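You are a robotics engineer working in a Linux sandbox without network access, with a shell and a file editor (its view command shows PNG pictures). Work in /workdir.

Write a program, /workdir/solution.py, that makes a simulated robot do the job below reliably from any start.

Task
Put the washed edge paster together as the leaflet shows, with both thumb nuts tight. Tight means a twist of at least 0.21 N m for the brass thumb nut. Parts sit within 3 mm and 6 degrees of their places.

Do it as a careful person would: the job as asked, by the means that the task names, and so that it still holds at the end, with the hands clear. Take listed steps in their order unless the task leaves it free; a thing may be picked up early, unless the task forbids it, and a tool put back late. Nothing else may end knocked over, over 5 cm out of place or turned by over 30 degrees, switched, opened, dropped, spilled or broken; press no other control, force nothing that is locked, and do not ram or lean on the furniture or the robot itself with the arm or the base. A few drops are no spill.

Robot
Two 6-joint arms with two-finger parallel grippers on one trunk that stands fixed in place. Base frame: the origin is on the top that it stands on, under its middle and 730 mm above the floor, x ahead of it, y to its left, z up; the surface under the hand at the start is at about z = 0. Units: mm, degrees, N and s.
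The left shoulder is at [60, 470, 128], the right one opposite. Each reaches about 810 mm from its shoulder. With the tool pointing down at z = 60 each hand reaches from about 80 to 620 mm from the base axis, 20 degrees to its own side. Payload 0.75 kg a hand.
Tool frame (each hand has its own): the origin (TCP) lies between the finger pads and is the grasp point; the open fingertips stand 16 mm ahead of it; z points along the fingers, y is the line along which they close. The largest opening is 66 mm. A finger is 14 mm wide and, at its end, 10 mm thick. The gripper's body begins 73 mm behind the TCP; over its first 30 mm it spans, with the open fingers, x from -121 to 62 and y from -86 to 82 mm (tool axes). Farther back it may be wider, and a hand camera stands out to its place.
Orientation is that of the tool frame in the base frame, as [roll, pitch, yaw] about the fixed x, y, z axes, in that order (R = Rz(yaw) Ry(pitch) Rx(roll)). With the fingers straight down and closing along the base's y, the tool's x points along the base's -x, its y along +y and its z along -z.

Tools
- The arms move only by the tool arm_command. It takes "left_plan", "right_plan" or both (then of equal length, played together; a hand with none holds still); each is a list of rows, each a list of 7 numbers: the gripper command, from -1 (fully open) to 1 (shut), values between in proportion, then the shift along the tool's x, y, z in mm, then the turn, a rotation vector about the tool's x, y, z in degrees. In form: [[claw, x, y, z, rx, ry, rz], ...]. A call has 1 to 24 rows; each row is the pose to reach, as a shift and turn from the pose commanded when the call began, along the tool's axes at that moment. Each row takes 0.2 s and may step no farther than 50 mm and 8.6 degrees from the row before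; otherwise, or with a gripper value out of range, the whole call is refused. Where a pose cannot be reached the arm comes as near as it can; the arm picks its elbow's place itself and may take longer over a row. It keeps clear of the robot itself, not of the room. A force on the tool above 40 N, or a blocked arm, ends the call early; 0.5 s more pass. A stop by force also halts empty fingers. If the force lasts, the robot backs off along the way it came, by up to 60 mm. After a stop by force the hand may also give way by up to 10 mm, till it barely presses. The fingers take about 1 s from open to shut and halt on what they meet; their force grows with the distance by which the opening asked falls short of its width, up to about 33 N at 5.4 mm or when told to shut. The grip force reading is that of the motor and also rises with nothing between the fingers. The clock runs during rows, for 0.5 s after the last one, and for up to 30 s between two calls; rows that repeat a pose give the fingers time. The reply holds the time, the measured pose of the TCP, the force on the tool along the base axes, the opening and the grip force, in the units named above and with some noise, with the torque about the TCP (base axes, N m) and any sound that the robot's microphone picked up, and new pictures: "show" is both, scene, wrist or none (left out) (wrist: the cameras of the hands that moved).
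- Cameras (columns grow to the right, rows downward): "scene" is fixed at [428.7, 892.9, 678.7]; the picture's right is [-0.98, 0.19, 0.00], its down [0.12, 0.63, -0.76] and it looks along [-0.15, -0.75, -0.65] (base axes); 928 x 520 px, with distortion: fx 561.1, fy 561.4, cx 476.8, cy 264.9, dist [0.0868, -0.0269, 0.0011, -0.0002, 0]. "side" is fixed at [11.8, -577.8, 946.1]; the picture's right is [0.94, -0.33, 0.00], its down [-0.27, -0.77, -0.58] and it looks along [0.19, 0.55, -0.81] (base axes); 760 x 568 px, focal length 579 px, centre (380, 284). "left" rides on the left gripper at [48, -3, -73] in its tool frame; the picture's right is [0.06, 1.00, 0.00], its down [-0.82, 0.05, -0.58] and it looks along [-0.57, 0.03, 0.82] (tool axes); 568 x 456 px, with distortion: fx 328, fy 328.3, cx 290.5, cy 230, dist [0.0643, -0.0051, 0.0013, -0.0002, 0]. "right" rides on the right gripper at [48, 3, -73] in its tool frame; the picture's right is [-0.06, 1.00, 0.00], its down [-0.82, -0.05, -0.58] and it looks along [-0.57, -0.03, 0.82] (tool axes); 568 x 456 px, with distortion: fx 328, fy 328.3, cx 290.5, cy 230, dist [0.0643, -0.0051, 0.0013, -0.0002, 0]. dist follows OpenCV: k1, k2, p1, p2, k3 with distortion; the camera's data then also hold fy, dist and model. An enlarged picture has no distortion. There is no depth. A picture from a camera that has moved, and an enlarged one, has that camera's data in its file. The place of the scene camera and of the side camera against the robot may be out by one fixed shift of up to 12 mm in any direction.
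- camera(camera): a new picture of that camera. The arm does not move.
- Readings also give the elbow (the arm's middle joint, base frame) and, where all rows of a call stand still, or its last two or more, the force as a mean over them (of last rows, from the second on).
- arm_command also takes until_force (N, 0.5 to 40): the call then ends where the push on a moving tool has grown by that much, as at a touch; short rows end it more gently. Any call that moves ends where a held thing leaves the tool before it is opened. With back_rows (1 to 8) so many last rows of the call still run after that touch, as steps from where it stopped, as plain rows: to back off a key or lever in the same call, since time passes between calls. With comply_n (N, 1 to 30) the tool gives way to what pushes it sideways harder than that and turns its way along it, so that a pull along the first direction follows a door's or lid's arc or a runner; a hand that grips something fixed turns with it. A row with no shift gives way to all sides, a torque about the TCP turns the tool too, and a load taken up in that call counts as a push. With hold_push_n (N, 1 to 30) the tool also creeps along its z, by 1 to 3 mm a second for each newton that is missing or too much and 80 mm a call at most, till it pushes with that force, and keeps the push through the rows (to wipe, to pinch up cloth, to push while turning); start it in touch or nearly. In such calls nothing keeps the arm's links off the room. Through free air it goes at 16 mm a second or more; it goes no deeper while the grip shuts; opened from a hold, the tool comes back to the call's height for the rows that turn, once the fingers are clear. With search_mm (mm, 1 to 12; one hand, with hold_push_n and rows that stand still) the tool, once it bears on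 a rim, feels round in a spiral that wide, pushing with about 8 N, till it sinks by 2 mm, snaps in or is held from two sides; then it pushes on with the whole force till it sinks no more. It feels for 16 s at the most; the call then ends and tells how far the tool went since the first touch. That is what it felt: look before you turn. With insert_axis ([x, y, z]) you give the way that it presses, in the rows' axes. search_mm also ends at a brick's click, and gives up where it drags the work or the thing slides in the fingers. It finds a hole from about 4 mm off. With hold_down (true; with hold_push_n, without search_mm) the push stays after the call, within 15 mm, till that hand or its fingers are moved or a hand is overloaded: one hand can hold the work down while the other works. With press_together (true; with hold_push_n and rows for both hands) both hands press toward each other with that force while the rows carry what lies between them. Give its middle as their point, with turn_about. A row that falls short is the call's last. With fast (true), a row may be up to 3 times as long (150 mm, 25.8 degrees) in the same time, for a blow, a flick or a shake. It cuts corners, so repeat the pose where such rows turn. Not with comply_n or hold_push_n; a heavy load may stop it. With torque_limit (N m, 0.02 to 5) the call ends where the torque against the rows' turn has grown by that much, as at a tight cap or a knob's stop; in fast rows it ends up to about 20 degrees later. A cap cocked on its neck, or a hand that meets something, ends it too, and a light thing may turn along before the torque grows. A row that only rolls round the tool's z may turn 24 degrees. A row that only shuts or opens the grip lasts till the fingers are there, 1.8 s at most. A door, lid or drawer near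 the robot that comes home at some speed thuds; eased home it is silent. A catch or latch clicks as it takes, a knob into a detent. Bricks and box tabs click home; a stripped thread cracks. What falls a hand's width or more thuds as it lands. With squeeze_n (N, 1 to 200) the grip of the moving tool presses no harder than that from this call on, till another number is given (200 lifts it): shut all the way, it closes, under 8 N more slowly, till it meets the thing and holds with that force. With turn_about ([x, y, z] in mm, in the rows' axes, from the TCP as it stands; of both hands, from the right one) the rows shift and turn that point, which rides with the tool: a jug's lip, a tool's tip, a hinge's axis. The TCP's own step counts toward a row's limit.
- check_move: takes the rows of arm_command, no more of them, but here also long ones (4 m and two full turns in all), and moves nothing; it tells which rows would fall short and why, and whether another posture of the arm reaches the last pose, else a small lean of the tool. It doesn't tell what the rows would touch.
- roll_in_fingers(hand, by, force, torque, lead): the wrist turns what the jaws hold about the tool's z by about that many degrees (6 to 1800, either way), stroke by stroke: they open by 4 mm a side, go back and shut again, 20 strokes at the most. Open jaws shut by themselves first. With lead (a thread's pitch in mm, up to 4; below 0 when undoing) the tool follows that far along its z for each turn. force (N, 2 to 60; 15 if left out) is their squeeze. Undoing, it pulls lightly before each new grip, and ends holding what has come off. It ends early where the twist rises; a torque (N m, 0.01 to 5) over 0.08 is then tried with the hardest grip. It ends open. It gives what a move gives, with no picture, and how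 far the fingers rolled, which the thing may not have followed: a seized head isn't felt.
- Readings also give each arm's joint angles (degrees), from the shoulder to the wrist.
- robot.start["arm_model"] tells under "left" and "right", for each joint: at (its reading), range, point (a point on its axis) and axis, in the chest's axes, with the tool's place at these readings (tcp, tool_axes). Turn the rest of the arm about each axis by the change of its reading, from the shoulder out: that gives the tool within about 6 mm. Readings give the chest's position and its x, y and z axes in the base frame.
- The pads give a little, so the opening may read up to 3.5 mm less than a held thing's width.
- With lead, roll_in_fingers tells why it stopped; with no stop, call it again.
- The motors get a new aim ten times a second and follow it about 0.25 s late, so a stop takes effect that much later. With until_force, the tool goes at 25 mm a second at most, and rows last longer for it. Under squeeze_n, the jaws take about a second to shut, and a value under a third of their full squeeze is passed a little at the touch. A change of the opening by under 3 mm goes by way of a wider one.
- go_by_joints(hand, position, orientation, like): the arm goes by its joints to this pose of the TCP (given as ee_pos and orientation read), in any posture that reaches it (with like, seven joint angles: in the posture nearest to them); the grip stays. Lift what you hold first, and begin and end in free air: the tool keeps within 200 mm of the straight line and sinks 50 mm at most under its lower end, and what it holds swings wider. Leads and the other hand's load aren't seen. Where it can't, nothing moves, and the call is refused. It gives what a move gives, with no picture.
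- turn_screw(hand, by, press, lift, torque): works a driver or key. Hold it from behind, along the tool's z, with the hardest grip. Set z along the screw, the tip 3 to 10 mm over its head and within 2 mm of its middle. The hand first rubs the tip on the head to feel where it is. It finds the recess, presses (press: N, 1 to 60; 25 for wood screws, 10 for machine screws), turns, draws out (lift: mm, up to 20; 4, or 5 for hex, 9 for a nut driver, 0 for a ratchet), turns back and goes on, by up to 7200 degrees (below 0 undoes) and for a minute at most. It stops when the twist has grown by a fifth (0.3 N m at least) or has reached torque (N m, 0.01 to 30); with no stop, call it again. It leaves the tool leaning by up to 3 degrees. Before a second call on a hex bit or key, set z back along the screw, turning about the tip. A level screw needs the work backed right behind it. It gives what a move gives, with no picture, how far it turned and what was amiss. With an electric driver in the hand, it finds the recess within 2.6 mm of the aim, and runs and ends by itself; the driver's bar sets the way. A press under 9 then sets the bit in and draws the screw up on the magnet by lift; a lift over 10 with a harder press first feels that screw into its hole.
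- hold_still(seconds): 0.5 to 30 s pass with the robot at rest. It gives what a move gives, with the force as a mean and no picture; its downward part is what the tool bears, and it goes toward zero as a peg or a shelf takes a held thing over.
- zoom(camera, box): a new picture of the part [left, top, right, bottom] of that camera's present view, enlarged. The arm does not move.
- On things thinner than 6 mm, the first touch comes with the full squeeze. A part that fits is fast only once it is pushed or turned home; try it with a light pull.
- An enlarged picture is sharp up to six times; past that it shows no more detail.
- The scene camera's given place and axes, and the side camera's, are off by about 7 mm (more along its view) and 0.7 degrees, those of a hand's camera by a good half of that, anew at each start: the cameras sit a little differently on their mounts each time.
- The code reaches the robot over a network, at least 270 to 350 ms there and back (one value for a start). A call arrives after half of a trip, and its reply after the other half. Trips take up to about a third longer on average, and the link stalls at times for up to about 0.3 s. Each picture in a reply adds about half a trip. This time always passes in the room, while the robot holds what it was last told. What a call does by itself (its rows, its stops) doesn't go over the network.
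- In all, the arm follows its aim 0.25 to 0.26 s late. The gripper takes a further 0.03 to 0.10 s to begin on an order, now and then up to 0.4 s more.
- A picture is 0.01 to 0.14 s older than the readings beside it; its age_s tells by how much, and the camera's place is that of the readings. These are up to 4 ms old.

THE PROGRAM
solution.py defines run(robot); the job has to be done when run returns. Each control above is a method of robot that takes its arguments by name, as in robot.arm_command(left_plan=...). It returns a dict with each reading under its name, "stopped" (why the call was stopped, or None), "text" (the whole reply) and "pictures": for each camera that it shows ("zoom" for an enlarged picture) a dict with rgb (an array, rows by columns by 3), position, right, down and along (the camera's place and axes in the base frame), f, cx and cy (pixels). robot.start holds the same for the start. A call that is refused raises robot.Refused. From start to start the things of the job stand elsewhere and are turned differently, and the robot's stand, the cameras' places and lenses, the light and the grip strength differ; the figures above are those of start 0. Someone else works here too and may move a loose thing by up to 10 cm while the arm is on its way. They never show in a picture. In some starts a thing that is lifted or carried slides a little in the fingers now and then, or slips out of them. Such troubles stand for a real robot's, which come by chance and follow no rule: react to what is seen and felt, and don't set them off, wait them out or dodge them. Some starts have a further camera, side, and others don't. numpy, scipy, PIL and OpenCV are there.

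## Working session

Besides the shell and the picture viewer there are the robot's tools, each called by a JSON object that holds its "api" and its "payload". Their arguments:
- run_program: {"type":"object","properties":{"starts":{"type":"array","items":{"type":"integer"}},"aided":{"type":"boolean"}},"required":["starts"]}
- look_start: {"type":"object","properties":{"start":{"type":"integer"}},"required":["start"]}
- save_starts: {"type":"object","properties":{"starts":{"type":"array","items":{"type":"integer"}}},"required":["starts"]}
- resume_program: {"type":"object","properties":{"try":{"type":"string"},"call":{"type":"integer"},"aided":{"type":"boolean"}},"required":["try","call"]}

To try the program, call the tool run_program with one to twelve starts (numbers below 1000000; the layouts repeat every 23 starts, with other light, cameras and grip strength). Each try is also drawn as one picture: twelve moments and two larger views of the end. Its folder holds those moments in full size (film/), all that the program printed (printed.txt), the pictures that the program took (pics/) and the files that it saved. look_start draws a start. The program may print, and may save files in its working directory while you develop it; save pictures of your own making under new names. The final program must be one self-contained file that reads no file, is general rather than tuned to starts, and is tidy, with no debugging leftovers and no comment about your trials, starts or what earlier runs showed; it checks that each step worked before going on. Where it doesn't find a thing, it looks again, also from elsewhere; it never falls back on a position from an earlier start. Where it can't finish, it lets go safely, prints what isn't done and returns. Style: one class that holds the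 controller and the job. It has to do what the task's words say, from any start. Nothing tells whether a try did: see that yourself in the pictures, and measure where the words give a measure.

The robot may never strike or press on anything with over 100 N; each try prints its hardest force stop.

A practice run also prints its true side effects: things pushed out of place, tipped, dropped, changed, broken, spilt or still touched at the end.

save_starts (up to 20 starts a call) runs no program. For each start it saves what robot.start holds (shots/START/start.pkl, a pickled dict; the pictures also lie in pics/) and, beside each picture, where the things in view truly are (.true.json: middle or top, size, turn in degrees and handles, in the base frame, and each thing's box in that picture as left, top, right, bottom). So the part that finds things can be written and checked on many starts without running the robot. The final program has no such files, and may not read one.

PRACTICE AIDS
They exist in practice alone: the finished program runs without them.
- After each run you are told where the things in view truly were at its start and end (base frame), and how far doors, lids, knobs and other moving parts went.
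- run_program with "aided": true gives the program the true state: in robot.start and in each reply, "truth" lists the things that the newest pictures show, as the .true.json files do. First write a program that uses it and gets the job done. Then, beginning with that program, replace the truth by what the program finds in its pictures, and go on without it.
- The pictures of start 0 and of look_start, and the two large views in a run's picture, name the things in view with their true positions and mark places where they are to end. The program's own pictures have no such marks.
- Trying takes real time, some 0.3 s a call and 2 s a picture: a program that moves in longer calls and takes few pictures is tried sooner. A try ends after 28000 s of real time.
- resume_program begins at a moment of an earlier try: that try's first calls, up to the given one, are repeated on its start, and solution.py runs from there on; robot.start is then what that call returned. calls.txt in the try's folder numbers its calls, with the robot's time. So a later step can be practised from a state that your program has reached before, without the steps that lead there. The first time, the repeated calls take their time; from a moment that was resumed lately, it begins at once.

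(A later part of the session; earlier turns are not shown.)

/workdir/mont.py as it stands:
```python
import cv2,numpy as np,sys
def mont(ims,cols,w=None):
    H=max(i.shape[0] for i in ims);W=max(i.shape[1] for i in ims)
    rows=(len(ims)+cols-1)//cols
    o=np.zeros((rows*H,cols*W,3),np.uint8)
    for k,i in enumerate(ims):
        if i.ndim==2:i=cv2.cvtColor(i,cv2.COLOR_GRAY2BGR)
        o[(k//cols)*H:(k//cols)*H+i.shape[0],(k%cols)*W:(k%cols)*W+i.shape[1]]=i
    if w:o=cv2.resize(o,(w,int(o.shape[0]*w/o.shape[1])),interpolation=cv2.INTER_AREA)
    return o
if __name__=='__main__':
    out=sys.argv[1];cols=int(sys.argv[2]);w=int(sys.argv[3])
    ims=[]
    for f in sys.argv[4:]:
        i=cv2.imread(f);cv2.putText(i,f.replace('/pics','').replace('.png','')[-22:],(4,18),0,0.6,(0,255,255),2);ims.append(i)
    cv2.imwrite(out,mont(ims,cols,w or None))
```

View /workdir/v/a.jpg

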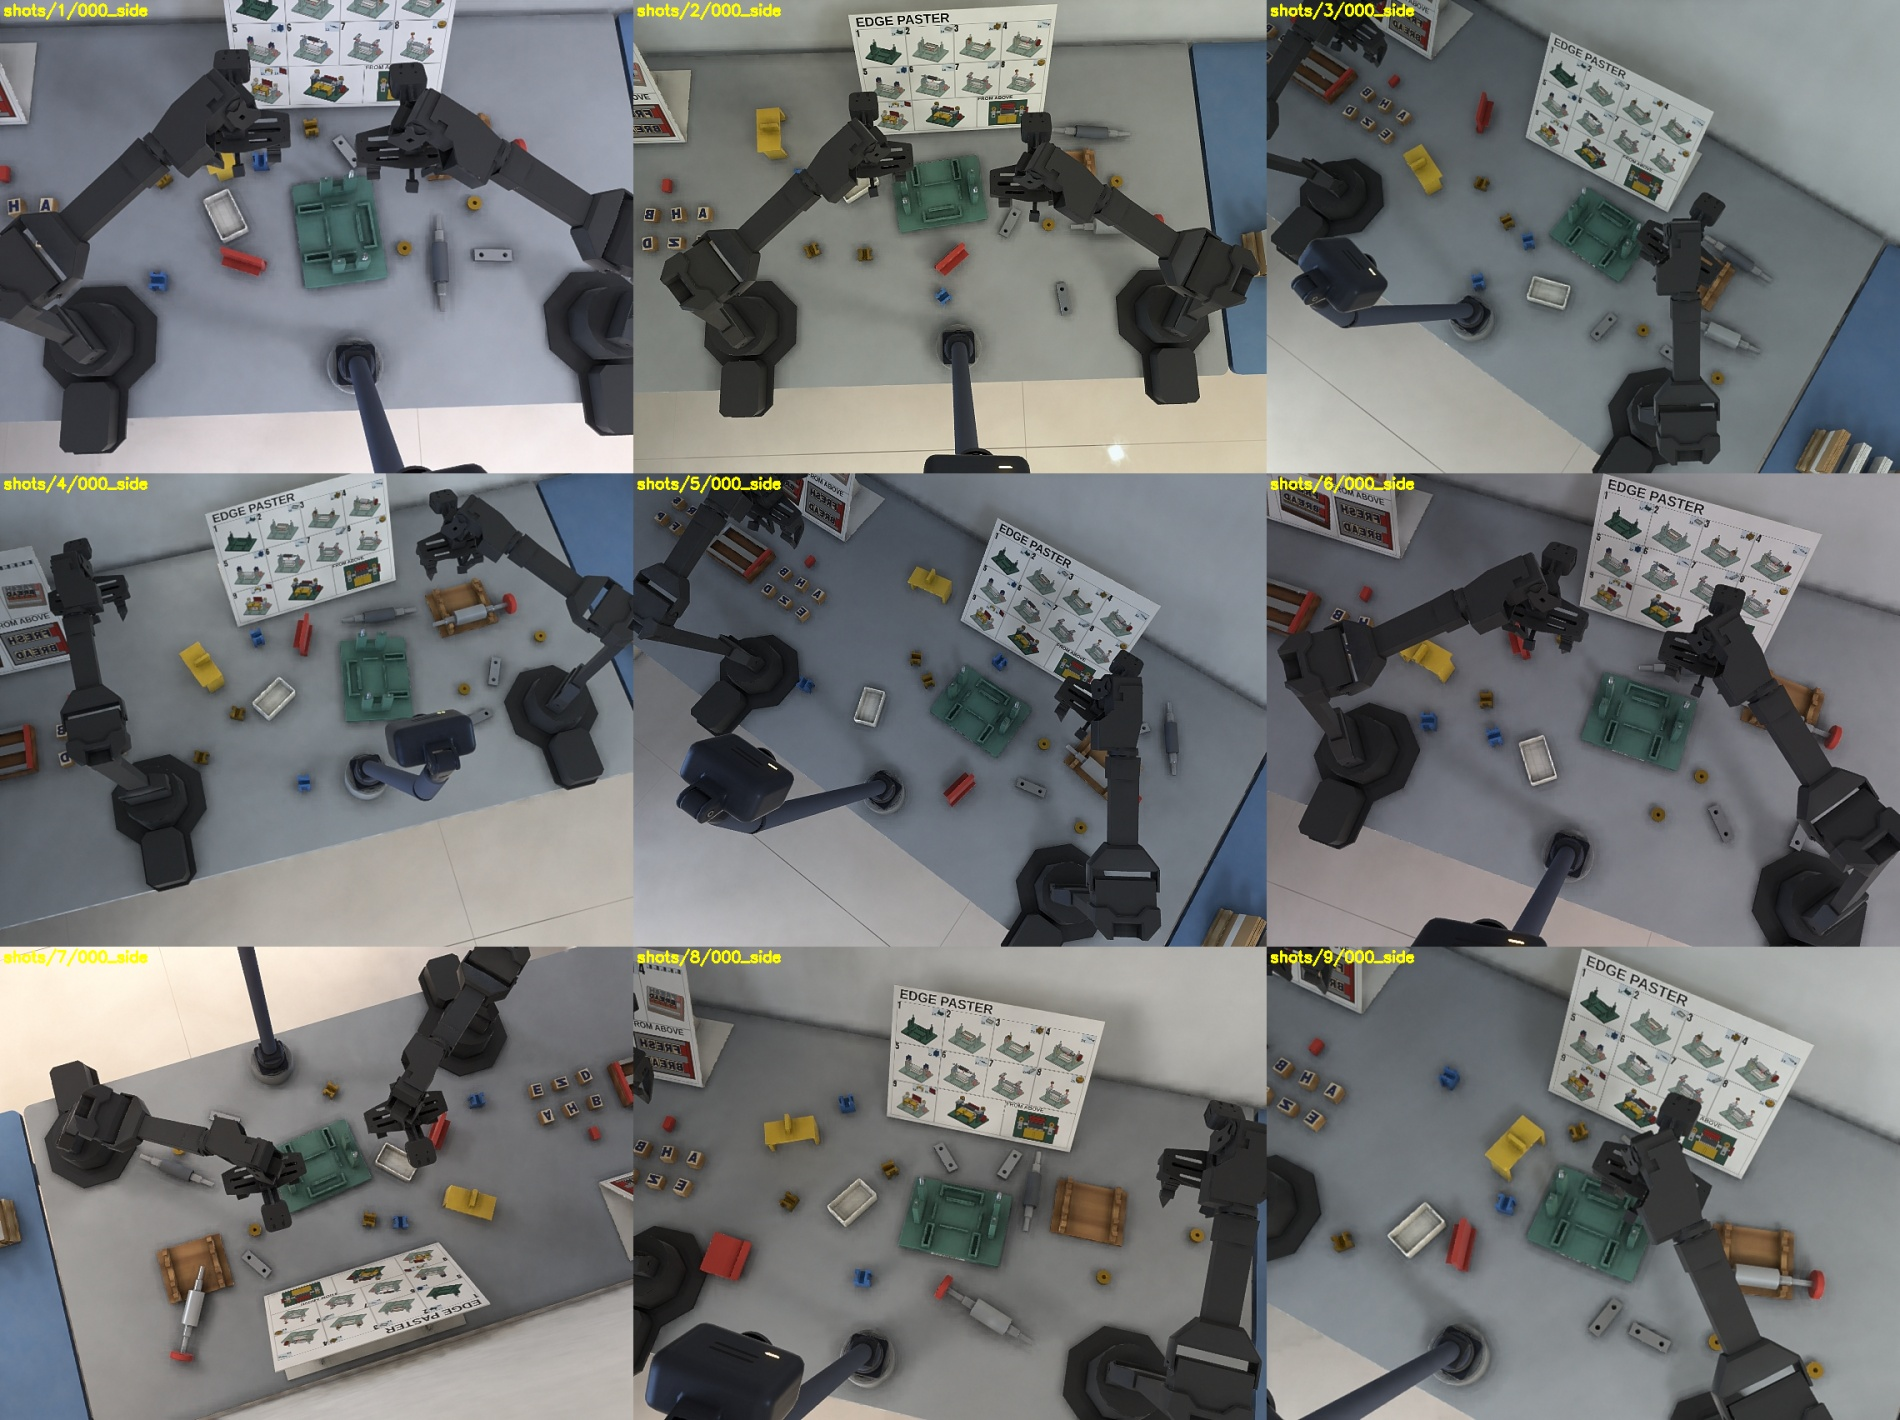

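View /workdir/v/b.jpg

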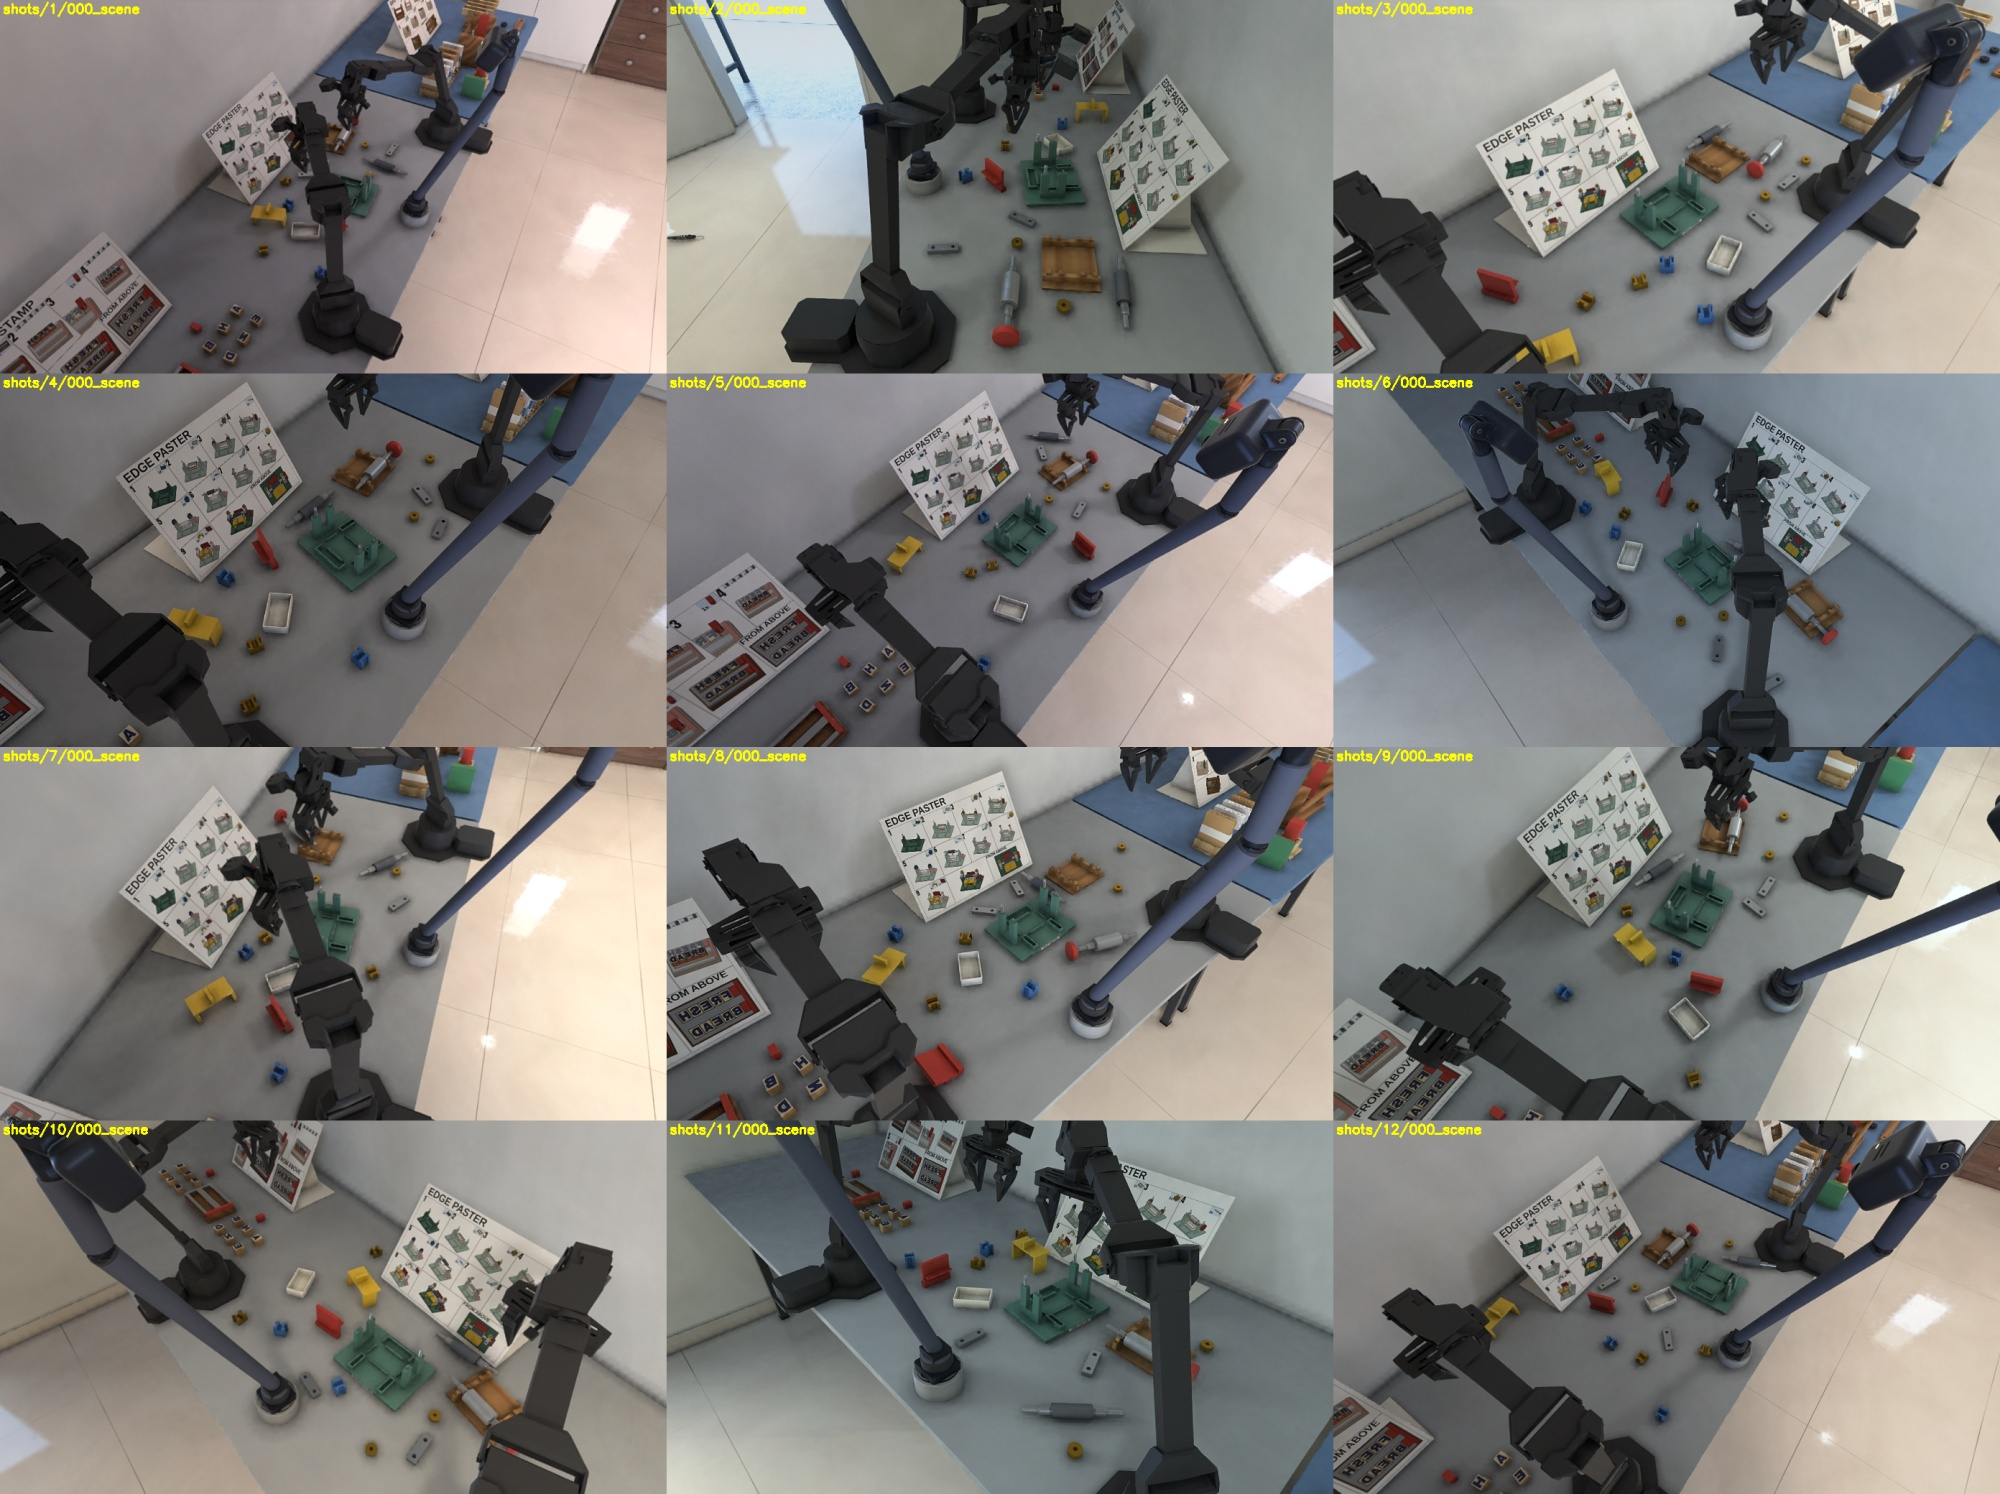

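```bash
cd /workdir; cat > solution.py <<'E'
import numpy as np, cv2, time
def run(robot):
    print([m for m in dir(robot) if not m.startswith('_')])
    p=robot.start['pictures']['side']
    # leaflet in side picture of start 8: about x 305..565, y 45..245
    k=0
    for box in [(300,40,570,245),(310,70,420,152),(400,75,510,157),(460,85,570,167),(305,115,415,197),(390,125,500,207),(450,135,560,217),(300,150,410,232),(370,160,480,242),(430,165,540,247)]:
        t=time.time()
        r=robot.zoom(camera='side',box=list(box))
        z=r['pictures']['zoom']
        print(box,{a:(b if a!='rgb' else b.shape) for a,b in z.items()},time.time()-t)
        if k==0: print(r.keys(), r['text'])
        k+=1
E
```

```text
(no output)
```

{"api": "run_program", "payload": {"starts": [8]}}

```text
start 8: the program ran to its end; ended at 5 s after 10 calls; force stops 0; side effects: none; picture: runs/003_start8/film.png
truly, at the start (base frame, mm): edge paster frame middle [312.0, -100.0, 59.0], turned -90.0 degrees; white paste trough middle [302.0, 123.0, 13.0], turned -31.0 degrees; brass bearing middle [275.0, 255.0, 12.0], turned -107.0 degrees; blue bearing middle [532.0, 204.0, 17.0], turned 25.0 degrees; keeper plate middle [452.0, -45.0, 6.0], turned -49.0 degrees; brass bearing middle [395.0, 67.0, 12.0], turned -46.0 degrees; blue bearing middle [148.0, 55.0, 17.0], turned -172.0 degrees; keeper plate middle [466.0, -186.0, 6.0], turned -110.0 degrees; steel paste roller middle [131.0, -199.0, 21.0], turned 71.0 degrees; grey rubber roller middle [412.0, -244.0, 15.0], turned -180.0 degrees; red paste wiper middle [129.0, 339.0, 16.0], turned 180.0 degrees; yellow feed table middle [420.0, 293.0, 39.0], turned 113.0 degrees; brass thumb nut middle [256.0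, -414.0, 9.0], turned -157.0 degrees; brass thumb nut middle [387.0, -592.0, 9.0], turned -22.0 degrees; letter a block middle [323.0, 486.0, 14.0], turned -90.0 degrees; letter e block middle [255.0, 486.0, 14.0], turned -96.0 degrees
truly, at the end (base frame, mm): edge paster frame middle [312.0, -100.0, 59.0], turned -90.0 degrees; white paste trough middle [302.0, 123.0, 13.0], turned -31.0 degrees; brass bearing middle [275.0, 255.0, 12.0], turned -107.0 degrees; blue bearing middle [532.0, 204.0, 17.0], turned 25.0 degrees; keeper plate middle [452.0, -45.0, 6.0], turned -49.0 degrees; brass bearing middle [395.0, 67.0, 12.0], turned -46.0 degrees; blue bearing middle [148.0, 55.0, 17.0], turned -172.0 degrees; keeper plate middle [466.0, -186.0, 6.0], turned -110.0 degrees; steel paste roller middle [131.0, -199.0, 21.0], turned 71.0 degrees; grey rubber roller middle [412.0, -244.0, 15.0], turned -180.0 degrees; red paste wiper middle [129.0, 339.0, 16.0], turned 180.0 degrees; yellow feed table middle [420.0, 293.0, 39.0], turned 113.0 degrees; brass thumb nut middle [256.0, -414.0, 9.0], turned -157.0 degrees; brass thumb nut middle [387.0, -592.0, 9.0], turned -22.0 degrees; letter a block middle [323.0, 486.0, 14.0], turned -90.0 degrees; letter e block middle [255.0, 486.0, 14.0], turned -96.0 degrees
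7,  0.0922, -0.9093]), 'f': 4924.7, 'cx': 483.6, 'cy': 1479.3, 'age_s': 0.015, 'rgb': (568, 760, 3)} 1.5570416450500488
(400, 75, 510, 157) {'position': array([-128.5, -186. , 1172. ]), 'right': array([ 0.2216, -0.9751,  0.    ]), 'down': array([-0.8867, -0.2015, -0.4161]), 'along': array([ 0.4057,  0.0922, -0.9093]), 'f': 4924.7, 'cx': -138.2, 'cy': 1444.7, 'age_s': 0.047, 'rgb': (568, 760, 3)} 1.6183485984802246
(460, 85, 570, 167) {'position': array([-128.5, -186. , 1172. ]), 'right': array([ 0.2216, -0.9751,  0.    ]), 'down': array([-0.8867, -0.2015, -0.4161]), 'along': array([ 0.4057,  0.0922, -0.9093]), 'f': 4924.7, 'cx': -552.7, 'cy': 1375.6, 'age_s': 0.045, 'rgb': (568, 760, 3)} 1.5483319759368896
(305, 115, 415, 197) {'position': array([-128.5, -186. , 1172. ]), 'right': array([ 0.2216, -0.9751,  0.    ]), 'down': array([-0.8867, -0.2015, -0.4161]), 'along': array([ 0.4057,  0.0922, -0.9093]), 'f': 4924.7, 'cx': 518.2, 'cy': 1168.4, 'age_s': 0.03, 'rgb': (568, 760, 3)} 1.8471696376800537
(390, 125, 500, 207) {'position': array([-128.5, -186. , 1172. ]), 'right': array([ 0.2216, -0.9751,  0.    ]), 'down': array([-0.8867, -0.2015, -0.4161]), 'along': array([ 0.4057,  0.0922, -0.9093]), 'f': 4924.7, 'cx': -69.1, 'cy': 1099.3, 'age_s': 0.019, 'rgb': (568, 760, 3)} 1.6502957344055176
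(450, 135, 560, 217) {'position': array([-128.5, -186. , 1172. ]), 'right': array([ 0.2216, -0.9751,  0.    ]), 'down': array([-0.8867, -0.2015, -0.4161]), 'along': array([ 0.4057,  0.0922, -0.9093]), 'f': 4924.7, 'cx': -483.6, 'cy': 1030.2, 'age_s': 0.017, 'rgb': (568, 760, 3)} 1.470337152481079
(300, 150, 410, 232) {'position': array([-128.5, -186. , 1172. ]), 'right': array([ 0.2216, -0.9751,  0.    ]), 'down': array([-0.8867, -0.2015, -0.4161]), 'along': array([ 0.4057,  0.0922, -0.9093]), 'f': 4924.7, 'cx': 552.7, 'cy': 926.5, 'age_s': 0.039, 'rgb': (568, 760, 3)} 1.6031043529510498
(370, 160, 480, 242) {'position': array([-128.5, -186. , 1172. ]), 'right': array([ 0.2216, -0.9751,  0.    ]), 'down': array([-0.8867, -0.2015, -0.4161]), 'along': array([ 0.4057,  0.0922, -0.9093]), 'f': 4924.7, 'cx': 69.1, 'cy': 857.5, 'age_s': 0.034, 'rgb': (568, 760, 3)} 1.8696606159210205
(430, 165, 540, 247) {'position': array([-128.5, -186. , 1172. ]), 'right': array([ 0.2216, -0.9751,  0.    ]), 'down': array([-0.8867, -0.2015, -0.4161]), 'along': array([ 0.4057,  0.0922, -0.9093]), 'f': 4924.7, 'cx': -345.5, 'cy': 822.9, 'age_s': 0.032, 'rgb': (568, 760, 3)} 1.9060523509979248
```

```bash
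cd /workdir; ls -R runs/003_start8 | head -70; head -c 2500 runs/003_start8/printed.txt; cat runs/003_start8/calls.txt; python3 mont.py v/a.jpg 3 0 $(ls runs/003_start8/pics/*zoom*.png | tail -9)
```

```text
runs/003_start8:
calls.txt
film
film.png
pics
printed.txt
solution.py

runs/003_start8/film:
00_0s.png
01_0s.png
02_0s.png
03_5s.png
04_5s.png
05_5s.png
06_5s.png
07_5s.png
08_5s.png
09_5s.png
10_5s.png
11_5s.png

runs/003_start8/pics:
000_left.json
000_left.png
000_right.json
000_right.png
000_scene.json
000_scene.png
000_side.json
000_side.png
001_zoom.json
001_zoom.png
002_zoom.json
002_zoom.png
003_zoom.json
003_zoom.png
004_zoom.json
004_zoom.png
005_zoom.json
005_zoom.png
006_zoom.json
006_zoom.png
007_zoom.json
007_zoom.png
008_zoom.json
008_zoom.png
009_zoom.json
009_zoom.png
010_zoom.json
010_zoom.png
['Refused', 'start']
(300, 40, 570, 245) {'position': array([-128.5, -186. , 1172. ]), 'right': array([ 0.2216, -0.9751,  0.    ]), 'down': array([-0.8867, -0.2015, -0.4161]), 'along': array([ 0.4057,  0.0922, -0.9093]), 'f': 1974.9, 'cx': 227.6, 'cy': 676.1, 'age_s': 0.04, 'rgb': (568, 760, 3)} 3.144082546234131
dict_keys(['stopped', 'text', '2.77 times; it has an f, cx and cy of its own', 'pictures']) 2.77 times; it has an f, cx and cy of its own
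(310, 70, 420, 152) {'position': array([-128.5, -186. , 1172. ]), 'right': array([ 0.2216, -0.9751,  0.    ]), 'down': array([-0.8867, -0.2015, -0.4161]), 'along': array([ 0.4057,  0.0922, -0.9093]), 'f': 4924.7, 'cx': 483.6, 'cy': 1479.3, 'age_s': 0.015, 'rgb': (568, 760, 3)} 1.5570416450500488
(400, 75, 510, 157) {'position': array([-128.5, -186. , 1172. ]), 'right': array([ 0.2216, -0.9751,  0.    ]), 'down': array([-0.8867, -0.2015, -0.4161]), 'along': array([ 0.4057,  0.0922, -0.9093]), 'f': 4924.7, 'cx': -138.2, 'cy': 1444.7, 'age_s': 0.047, 'rgb': (568, 760, 3)} 1.6183485984802246
(460, 85, 570, 167) {'position': array([-128.5, -186. , 1172. ]), 'right': array([ 0.2216, -0.9751,  0.    ]), 'down': array([-0.8867, -0.2015, -0.4161]), 'along': array([ 0.4057,  0.0922, -0.9093]), 'f': 4924.7, 'cx': -552.7, 'cy': 1375.6, 'age_s': 0.045, 'rgb': (568, 760, 3)} 1.5483319759368896
(305, 115, 415, 197) {'position': array([-128.5, -186. , 1172. ]), 'right': array([ 0.2216, -0.9751,  0.    ]), 'down': array([-0.8867, -0.2015, -0.4161]), 'along': array([ 0.4057,  0.0922, -0.9093]), 'f': 4924.7, 'cx': 518.2, 'cy': 1168.4, 'age_s': 0.03, 'rgb': (568, 760, 3)} 1.8471696376800537
(390, 125, 500, 207) {'position': array([-128.5, -186. , 1172. ]), 'right': array([ 0.2216, -0.9751,  0.    ]), 'down': array([-0.8867, -0.2015, -0.4161]), 'along': array([ 0.4057,  0.0922, -0.9093]), 'f': 4924.7, 'cx': -69.1, 'cy': 1099.3, 'age_s': 0.019, 'rgb': (568, 760, 3)} 1.6502957344055176
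(450, 135, 560, 217) {'position': array([-128.5, -186. , 1172. ]), 'right': array([ 0.2216, -0.9751,  0.    ]), 'down': array([-0.8867, -0.2015, -0.4161]), 'along': array([ 0.4057,  0.0922, -0.9093]), 'f': 4924.7, 'cx': -483.6, 'cy': 1030.2, 'age_s': 0.017, 'rgb': (568, 760, 3)} 1.470337152481079
(300, 150, 410, 232) {'position': array([-128.5, -186. , 1172. ]), 'right': array([ 0.2216, -0.9751,  0.    ]), 'down': array([-0.8867, -0.2015, -0.4161]), 'along': array([ 0.4057,  0.0922, -0.9093]), 'f': 4924.7, 'cx': 552.7, 'cy': 926.5, 'age_s': 0.039, 'rgb'1 0.2 s zoom
2 0.8 s zoom
3 1.3 s zoom
4 1.8 s zoom
5 2.4 s zoom
6 2.9 s zoom
7 3.4 s zoom
8 4.0 s zoom
9 4.5 s zoom
10 5.0 s zoom
```

View /workdir/v/a.jpg

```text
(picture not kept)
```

```bash
cd /workdir; cat > ex.py <<'E'
import numpy as np, cv2, time, pickle
from scipy.spatial.transform import Rotation as Rot
def rpy(R): return Rot.from_matrix(R).as_euler('xyz',degrees=True)
def mat(o): return Rot.from_euler('xyz',o,degrees=True).as_matrix()
def Rz(a): return Rot.from_euler('z',a,degrees=True).as_matrix()
def Ry(a): return Rot.from_euler('y',a,degrees=True).as_matrix()
def Rx(a): return Rot.from_euler('x',a,degrees=True).as_matrix()
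DOWN=np.diag([-1.,1,-1])
def proj(p,X):
    d=np.asarray(X,float)-p['position']
    x,y,z=d@p['right'],d@p['down'],d@p['along']
    return np.array([p['cx']+p['f']*x/z,p['cy']+p['f']*y/z]),z
def zoom_at(robot,cam,p,X,rad):
    (u,v),z=proj(p,X); H,W=p['rgb'].shape[:2]
    hh=max(rad*p['f']/z,H/12); hw=hh*W/H
    hh=min(hh,H/2);hw=min(hw,W/2)
    u=np.clip(u,hw,W-hw);v=np.clip(v,hh,H-hh)
    return robot.zoom(camera=cam,box=[int(round(u-hw)),int(round(v-hh)),int(round(u+hw)),int(round(v+hh))])['pictures']['zoom']
def look_pose(X,az,el,dist):
    # camera looks at X from elevation el, heading az
    R=Rz(az)@DOWN@Ry(el-55.2)
    a=R@np.array([-0.57,0,0.82])
    return np.asarray(X)-a*dist-R@np.array([48,0,-73.]),R
E
cat > solution.py <<'E'
exec(open('/workdir/ex.py').read())
def run(robot):
    S=robot.start['pictures']
    for cam in ('side','scene'):
        zoom_at(robot,cam,S[cam],[312,-100,50],110)
        zoom_at(robot,cam,S[cam],[129,339,16],60)
        zoom_at(robot,cam,S[cam],[300,-470,400],130)
    F=np.array([312,-100,40.])
    for az,el,d in [(0,90,300),(0,60,300),(60,60,300),(90,60,300),(90,85,300),(130,60,300),(180,70,300)]:
        p,R=look_pose(F,az,el,d)
        print(az,el,p,rpy(R))
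        t=time.time()
        try:
            r=robot.go_by_joints(hand='right',position=list(p),orientation=list(rpy(R)))
        except robot.Refused as e:
            print('refused',e);continue
        print(r['text'],time.time()-t)
        r=robot.camera(camera='right')
        print(r.keys())
        P=r['pictures']['right']
        zoom_at(robot,'right',P,F,115)
        zoom_at(robot,'side',S['side'],p+R@[0,0,-70],130)
        zoom_at(robot,'scene',S['scene'],p+R@[0,0,-70],130)
E
```

```text
(no output)
```

{"api": "run_program", "payload": {"starts": [8]}}

```text
start 8: the program ran to its end; ended at 24 s after 33 calls; force stops 0; side effects: none; picture: runs/004_start8/film.png
truly, at the start (base frame, mm): edge paster frame middle [312.0, -100.0, 59.0], turned -90.0 degrees; white paste trough middle [302.0, 123.0, 13.0], turned -31.0 degrees; brass bearing middle [275.0, 255.0, 12.0], turned -107.0 degrees; blue bearing middle [532.0, 204.0, 17.0], turned 25.0 degrees; keeper plate middle [452.0, -45.0, 6.0], turned -49.0 degrees; brass bearing middle [395.0, 67.0, 12.0], turned -46.0 degrees; blue bearing middle [148.0, 55.0, 17.0], turned -172.0 degrees; keeper plate middle [466.0, -186.0, 6.0], turned -110.0 degrees; steel paste roller middle [131.0, -199.0, 21.0], turned 71.0 degrees; grey rubber roller middle [412.0, -244.0, 15.0], turned -180.0 degrees; red paste wiper middle [129.0, 339.0, 16.0], turned 180.0 degrees; yellow feed table middle [420.0, 293.0, 39.0], turned 113.0 degrees; brass thumb nut middle [256.0, -414.0, 9.0], turned -157.0 degrees; brass thumb nut middle [387.0, -592.0, 9.0], turned -22.0 degrees; letter a block middle [323.0, 486.0, 14.0], turned -90.0 degrees; letter e block middle [255.0, 486.0, 14.0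], turned -96.0 degrees
truly, at the end (base frame, mm): edge paster frame middle [312.0, -100.0, 59.0], turned -90.0 degrees; white paste trough middle [302.0, 123.0, 13.0], turned -31.0 degrees; brass bearing middle [275.0, 255.0, 12.0], turned -107.0 degrees; blue bearing middle [532.0, 204.0, 17.0], turned 25.0 degrees; keeper plate middle [452.0, -45.0, 6.0], turned -49.0 degrees; brass bearing middle [395.0, 67.0, 12.0], turned -46.0 degrees; blue bearing middle [148.0, 55.0, 17.0], turned -172.0 degrees; keeper plate middle [466.0, -186.0, 6.0], turned -110.0 degrees; steel paste roller middle [131.0, -199.0, 21.0], turned 71.0 degrees; grey rubber roller middle [412.0, -244.0, 15.0], turned -180.0 degrees; red paste wiper middle [129.0, 339.0, 16.0], turned 180.0 degrees; yellow feed table middle [420.0, 293.0, 39.0], turned 113.0 degrees; brass thumb nut middle [256.0, -414.0, 9.0], turned -157.0 degrees; brass thumb nut middle [387.0, -592.0, 9.0], turned -22.0 degrees; leaflet middle [624.0, -100.0, 133.0], turned -90.0 degrees; letter a block middle [323.0, 486.0, 14.0], turned -90.0 degrees
0, -0.8, 180.0]
left_wrist_force: [-0.5, 0.1, 0.0]
left_wrist_torque: [-0.03, 0.0, 0.0]
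left_opening: 65.9
left_grasp_force: 0.0
left_joint angles: [-0.1, -19.1, 0.0, 91.0, 0.0, 109.0, -0.2]
left_elbow: [21.3, 469.8, 431.7]
right_ee_pos: [309.2, -209.7, 217.1]
right_orientation: [179.3, -5.8, -89.8]
right_wrist_force: [-5.9, -5.4, -2.7]
right_wrist_torque: [0.01, 0.13, -0.04]
right_opening: 66.0
right_grasp_force: 0.0
right_joint angles: [48.1, 3.4, 0.0, 88.1, -3.4, 93.3, -42.1]
right_elbow: [112.6, -412.2, 425.4]
chest position: [-0.2, -0.2, 128.1]
chest axes: [[1.0, 0.0, 0.0], [0.0, 1.0, 0.0], [0.0, 0.0, 1.0]] 0.9627833366394043
dict_keys(['stopped', 'text', 'taken', 'pictures'])
90 85 [ 312.         -120.75865551  251.25122064] [-180.   -29.8  -90. ]
refused it found no way there; nothing moved
130 60 [ 381.48042636 -182.80354773  222.68563938] [180.   -4.8 -50. ]
t: 18.0
left_ee_pos: [300.2, 470.3, 324.5]
left_orientation: [-180.0, -0.8, 180.0]
left_wrist_force: [0.0, 0.4, 0.0]
left_wrist_torque: [-0.02, 0.0, 0.01]
left_opening: 65.9
left_grasp_force: 0.1
left_joint angles: [-0.1, -19.1, 0.0, 91.0, 0.0, 109.0, -0.2]
left_elbow: [21.3, 469.8, 431.7]
right_ee_pos: [379.4, -183.2, 215.4]
right_orientation: [179.1, -4.9, -50.2]
right_wrist_force: [-6.1, -5.8, -4.5]
right_wrist_torque: [0.18, -0.08, 0.02]
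right_opening: 66.0
right_grasp_force: 0.1
right_joint angles: [44.2, 14.7, 0.0, 73.1, -4.9, 93.5, -85.9]
right_elbow: [156.6, -378.3, 404.0]
chest position: [-0.2, -0.2, 128.1]
chest axes: [[1.0, 0.0, 0.0], [0.0, 1.0, 0.0], [0.0, 0.0, 1.0]] 0.8707754611968994
dict_keys(['stopped', 'text', 'taken', 'pictures'])
180 70 [ 386.72716068 -100.          238.68027445] [ 1.80000000e+02 -1.48000000e+01 -1.27222187e-14]
t: 21.9
left_ee_pos: [300.2, 470.3, 324.5]
left_orientation: [-180.0, -0.8, 180.0]
left_wrist_force: [0.1, -0.1, 0.1]
left_wrist_torque: [0.02, 0.0, -0.01]
left_opening: 65.9
left_grasp_force: 0.0
left_joint angles: [-0.1, -19.1, 0.0, 91.0, 0.0, 109.0, -0.2]
left_elbow: [21.3, 469.8, 431.7]
right_ee_pos: [385.4, -101.3, 230.8]
right_orientation: [179.0, -13.6, 0.0]
right_wrist_force: [-6.5, -8.4, -4.1]
right_wrist_torque: [0.02, 0.1, -0.01]
right_opening: 66.0
right_grasp_force: 0.0
right_joint angles: [53.2, 22.0, 0.0, 60.2, -11.5, 90.3, -127.6]
right_elbow: [161.3, -334.3, 379.9]
chest position: [-0.2, -0.2, 128.1]
chest axes: [[1.0, 0.0, 0.0], [0.0, 1.0, 0.0], [0.0, 0.0, 1.0]] 0.9266042709350586
dict_keys(['stopped', 'text', 'taken', 'pictures'])
```

```bash
cd /workdir; grep -v -e left_ -e chest -e dict_keys -e elbow -e opening -e grasp runs/004_start8/printed.txt; ls runs/004_start8/pics/*.png; python3 mont.py v/a.jpg 3 2100 runs/004_start8/pics/00[1-6]*.png
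```

```text
0 90 [ 309.73209449 -100.          252.25658201] [180.  -34.8 180. ]
refused it found no way there; nothing moved
0 60 [ 203.90764521 -100.          222.68563938] [180.   -4.8 180. ]
t: 5.8
right_ee_pos: [203.8, -103.3, 216.5]
right_orientation: [-178.6, -5.3, 179.9]
right_wrist_force: [-2.8, -6.3, -2.5]
right_wrist_torque: [-0.19, 0.0, 0.02]
right_joint angles: [66.4, 8.9, 0.0, 81.1, 4.3, 93.4, 66.5]
60 60 [ 257.9538226  -193.6107252   222.68563938] [-180.    -4.8 -120. ]
t: 10.0
right_ee_pos: [257.5, -191.2, 215.0]
right_orientation: [179.9, -6.1, -120.1]
right_wrist_force: [5.1, 7.4, 2.1]
right_wrist_torque: [-0.03, 0.18, -0.01]
right_joint angles: [54.9, 0.7, 0.0, 91.9, -0.4, 93.5, -5.1]
90 60 [ 312.         -208.09235479  222.68563938] [180.   -4.8 -90. ]
t: 13.9
right_ee_pos: [309.2, -209.7, 217.1]
right_orientation: [179.3, -5.8, -89.8]
right_wrist_force: [-5.9, -5.4, -2.7]
right_wrist_torque: [0.01, 0.13, -0.04]
right_joint angles: [48.1, 3.4, 0.0, 88.1, -3.4, 93.3, -42.1]
90 85 [ 312.         -120.75865551  251.25122064] [-180.   -29.8  -90. ]
refused it found no way there; nothing moved
130 60 [ 381.48042636 -182.80354773  222.68563938] [180.   -4.8 -50. ]
t: 18.0
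right_ee_pos: [379.4, -183.2, 215.4]
right_orientation: [179.1, -4.9, -50.2]
right_wrist_force: [-6.1, -5.8, -4.5]
right_wrist_torque: [0.18, -0.08, 0.02]
right_joint angles: [44.2, 14.7, 0.0, 73.1, -4.9, 93.5, -85.9]
180 70 [ 386.72716068 -100.          238.68027445] [ 1.80000000e+02 -1.48000000e+01 -1.27222187e-14]
t: 21.9
right_ee_pos: [385.4, -101.3, 230.8]
right_orientation: [179.0, -13.6, 0.0]
right_wrist_force: [-6.5, -8.4, -4.1]
right_wrist_torque: [0.02, 0.1, -0.01]
right_joint angles: [53.2, 22.0, 0.0, 60.2, -11.5, 90.3, -127.6]
runs/004_start8/pics/000_left.png
runs/004_start8/pics/000_right.png
runs/004_start8/pics/000_scene.png
runs/004_start8/pics/000_side.png
runs/004_start8/pics/001_zoom.png
runs/004_start8/pics/002_zoom.png
runs/004_start8/pics/003_zoom.png
runs/004_start8/pics/004_zoom.png
runs/004_start8/pics/005_zoom.png
runs/004_start8/pics/006_zoom.png
runs/004_start8/pics/010_right.png
runs/004_start8/pics/011_zoom.png
runs/004_start8/pics/012_zoom.png
runs/004_start8/pics/013_zoom.png
runs/004_start8/pics/015_right.png
runs/004_start8/pics/016_zoom.png
runs/004_start8/pics/018_zoom.png
runs/004_start8/pics/019_zoom.png
runs/004_start8/pics/021_right.png
runs/004_start8/pics/022_zoom.png
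runs/004_start8/pics/023_zoom.png
runs/004_start8/pics/024_zoom.png
runs/004_start8/pics/028_right.png
runs/004_start8/pics/029_zoom.png
runs/004_start8/pics/030_zoom.png
runs/004_start8/pics/031_zoom.png
runs/004_start8/pics/033_right.png
runs/004_start8/pics/034_zoom.png
runs/004_start8/pics/035_zoom.png
runs/004_start8/pics/037_zoom.png
```

View /workdir/v/a.jpg

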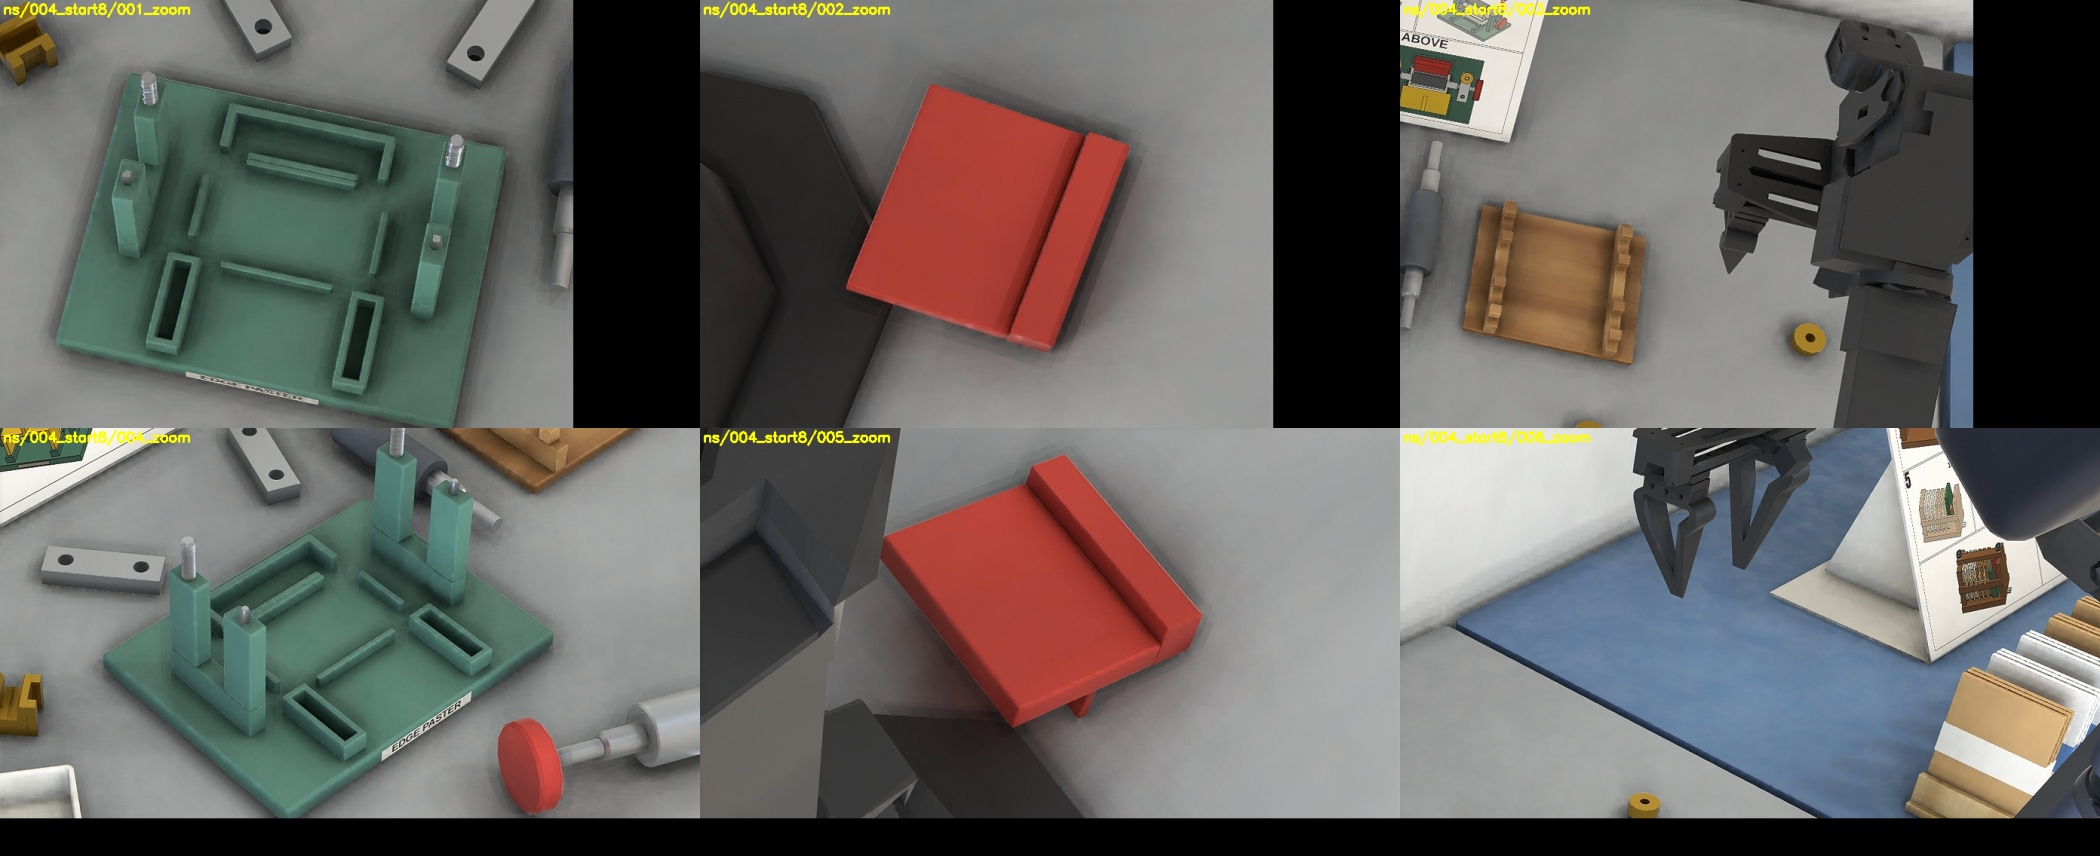

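```bash
cd /workdir; D=runs/004_start8/pics; python3 mont.py v/a.jpg 3 2100 $D/010_right.png $D/011_zoom.png $D/016_zoom.png $D/022_zoom.png $D/029_zoom.png $D/034_zoom.png; python3 mont.py v/b.jpg 3 2100 $D/012* $D/013*png $D/018*png $D/019*png $D/023*png $D/024*png $D/030*png $D/031*png $D/035*png $D/037*png 2>/dev/null || python3 mont.py v/b.jpg 3 2100 $D/012*png $D/013*png $D/018*png $D/019*png $D/023*png $D/024*png $D/030*png $D/031*png $D/037*png
```

```text
(no output)
```

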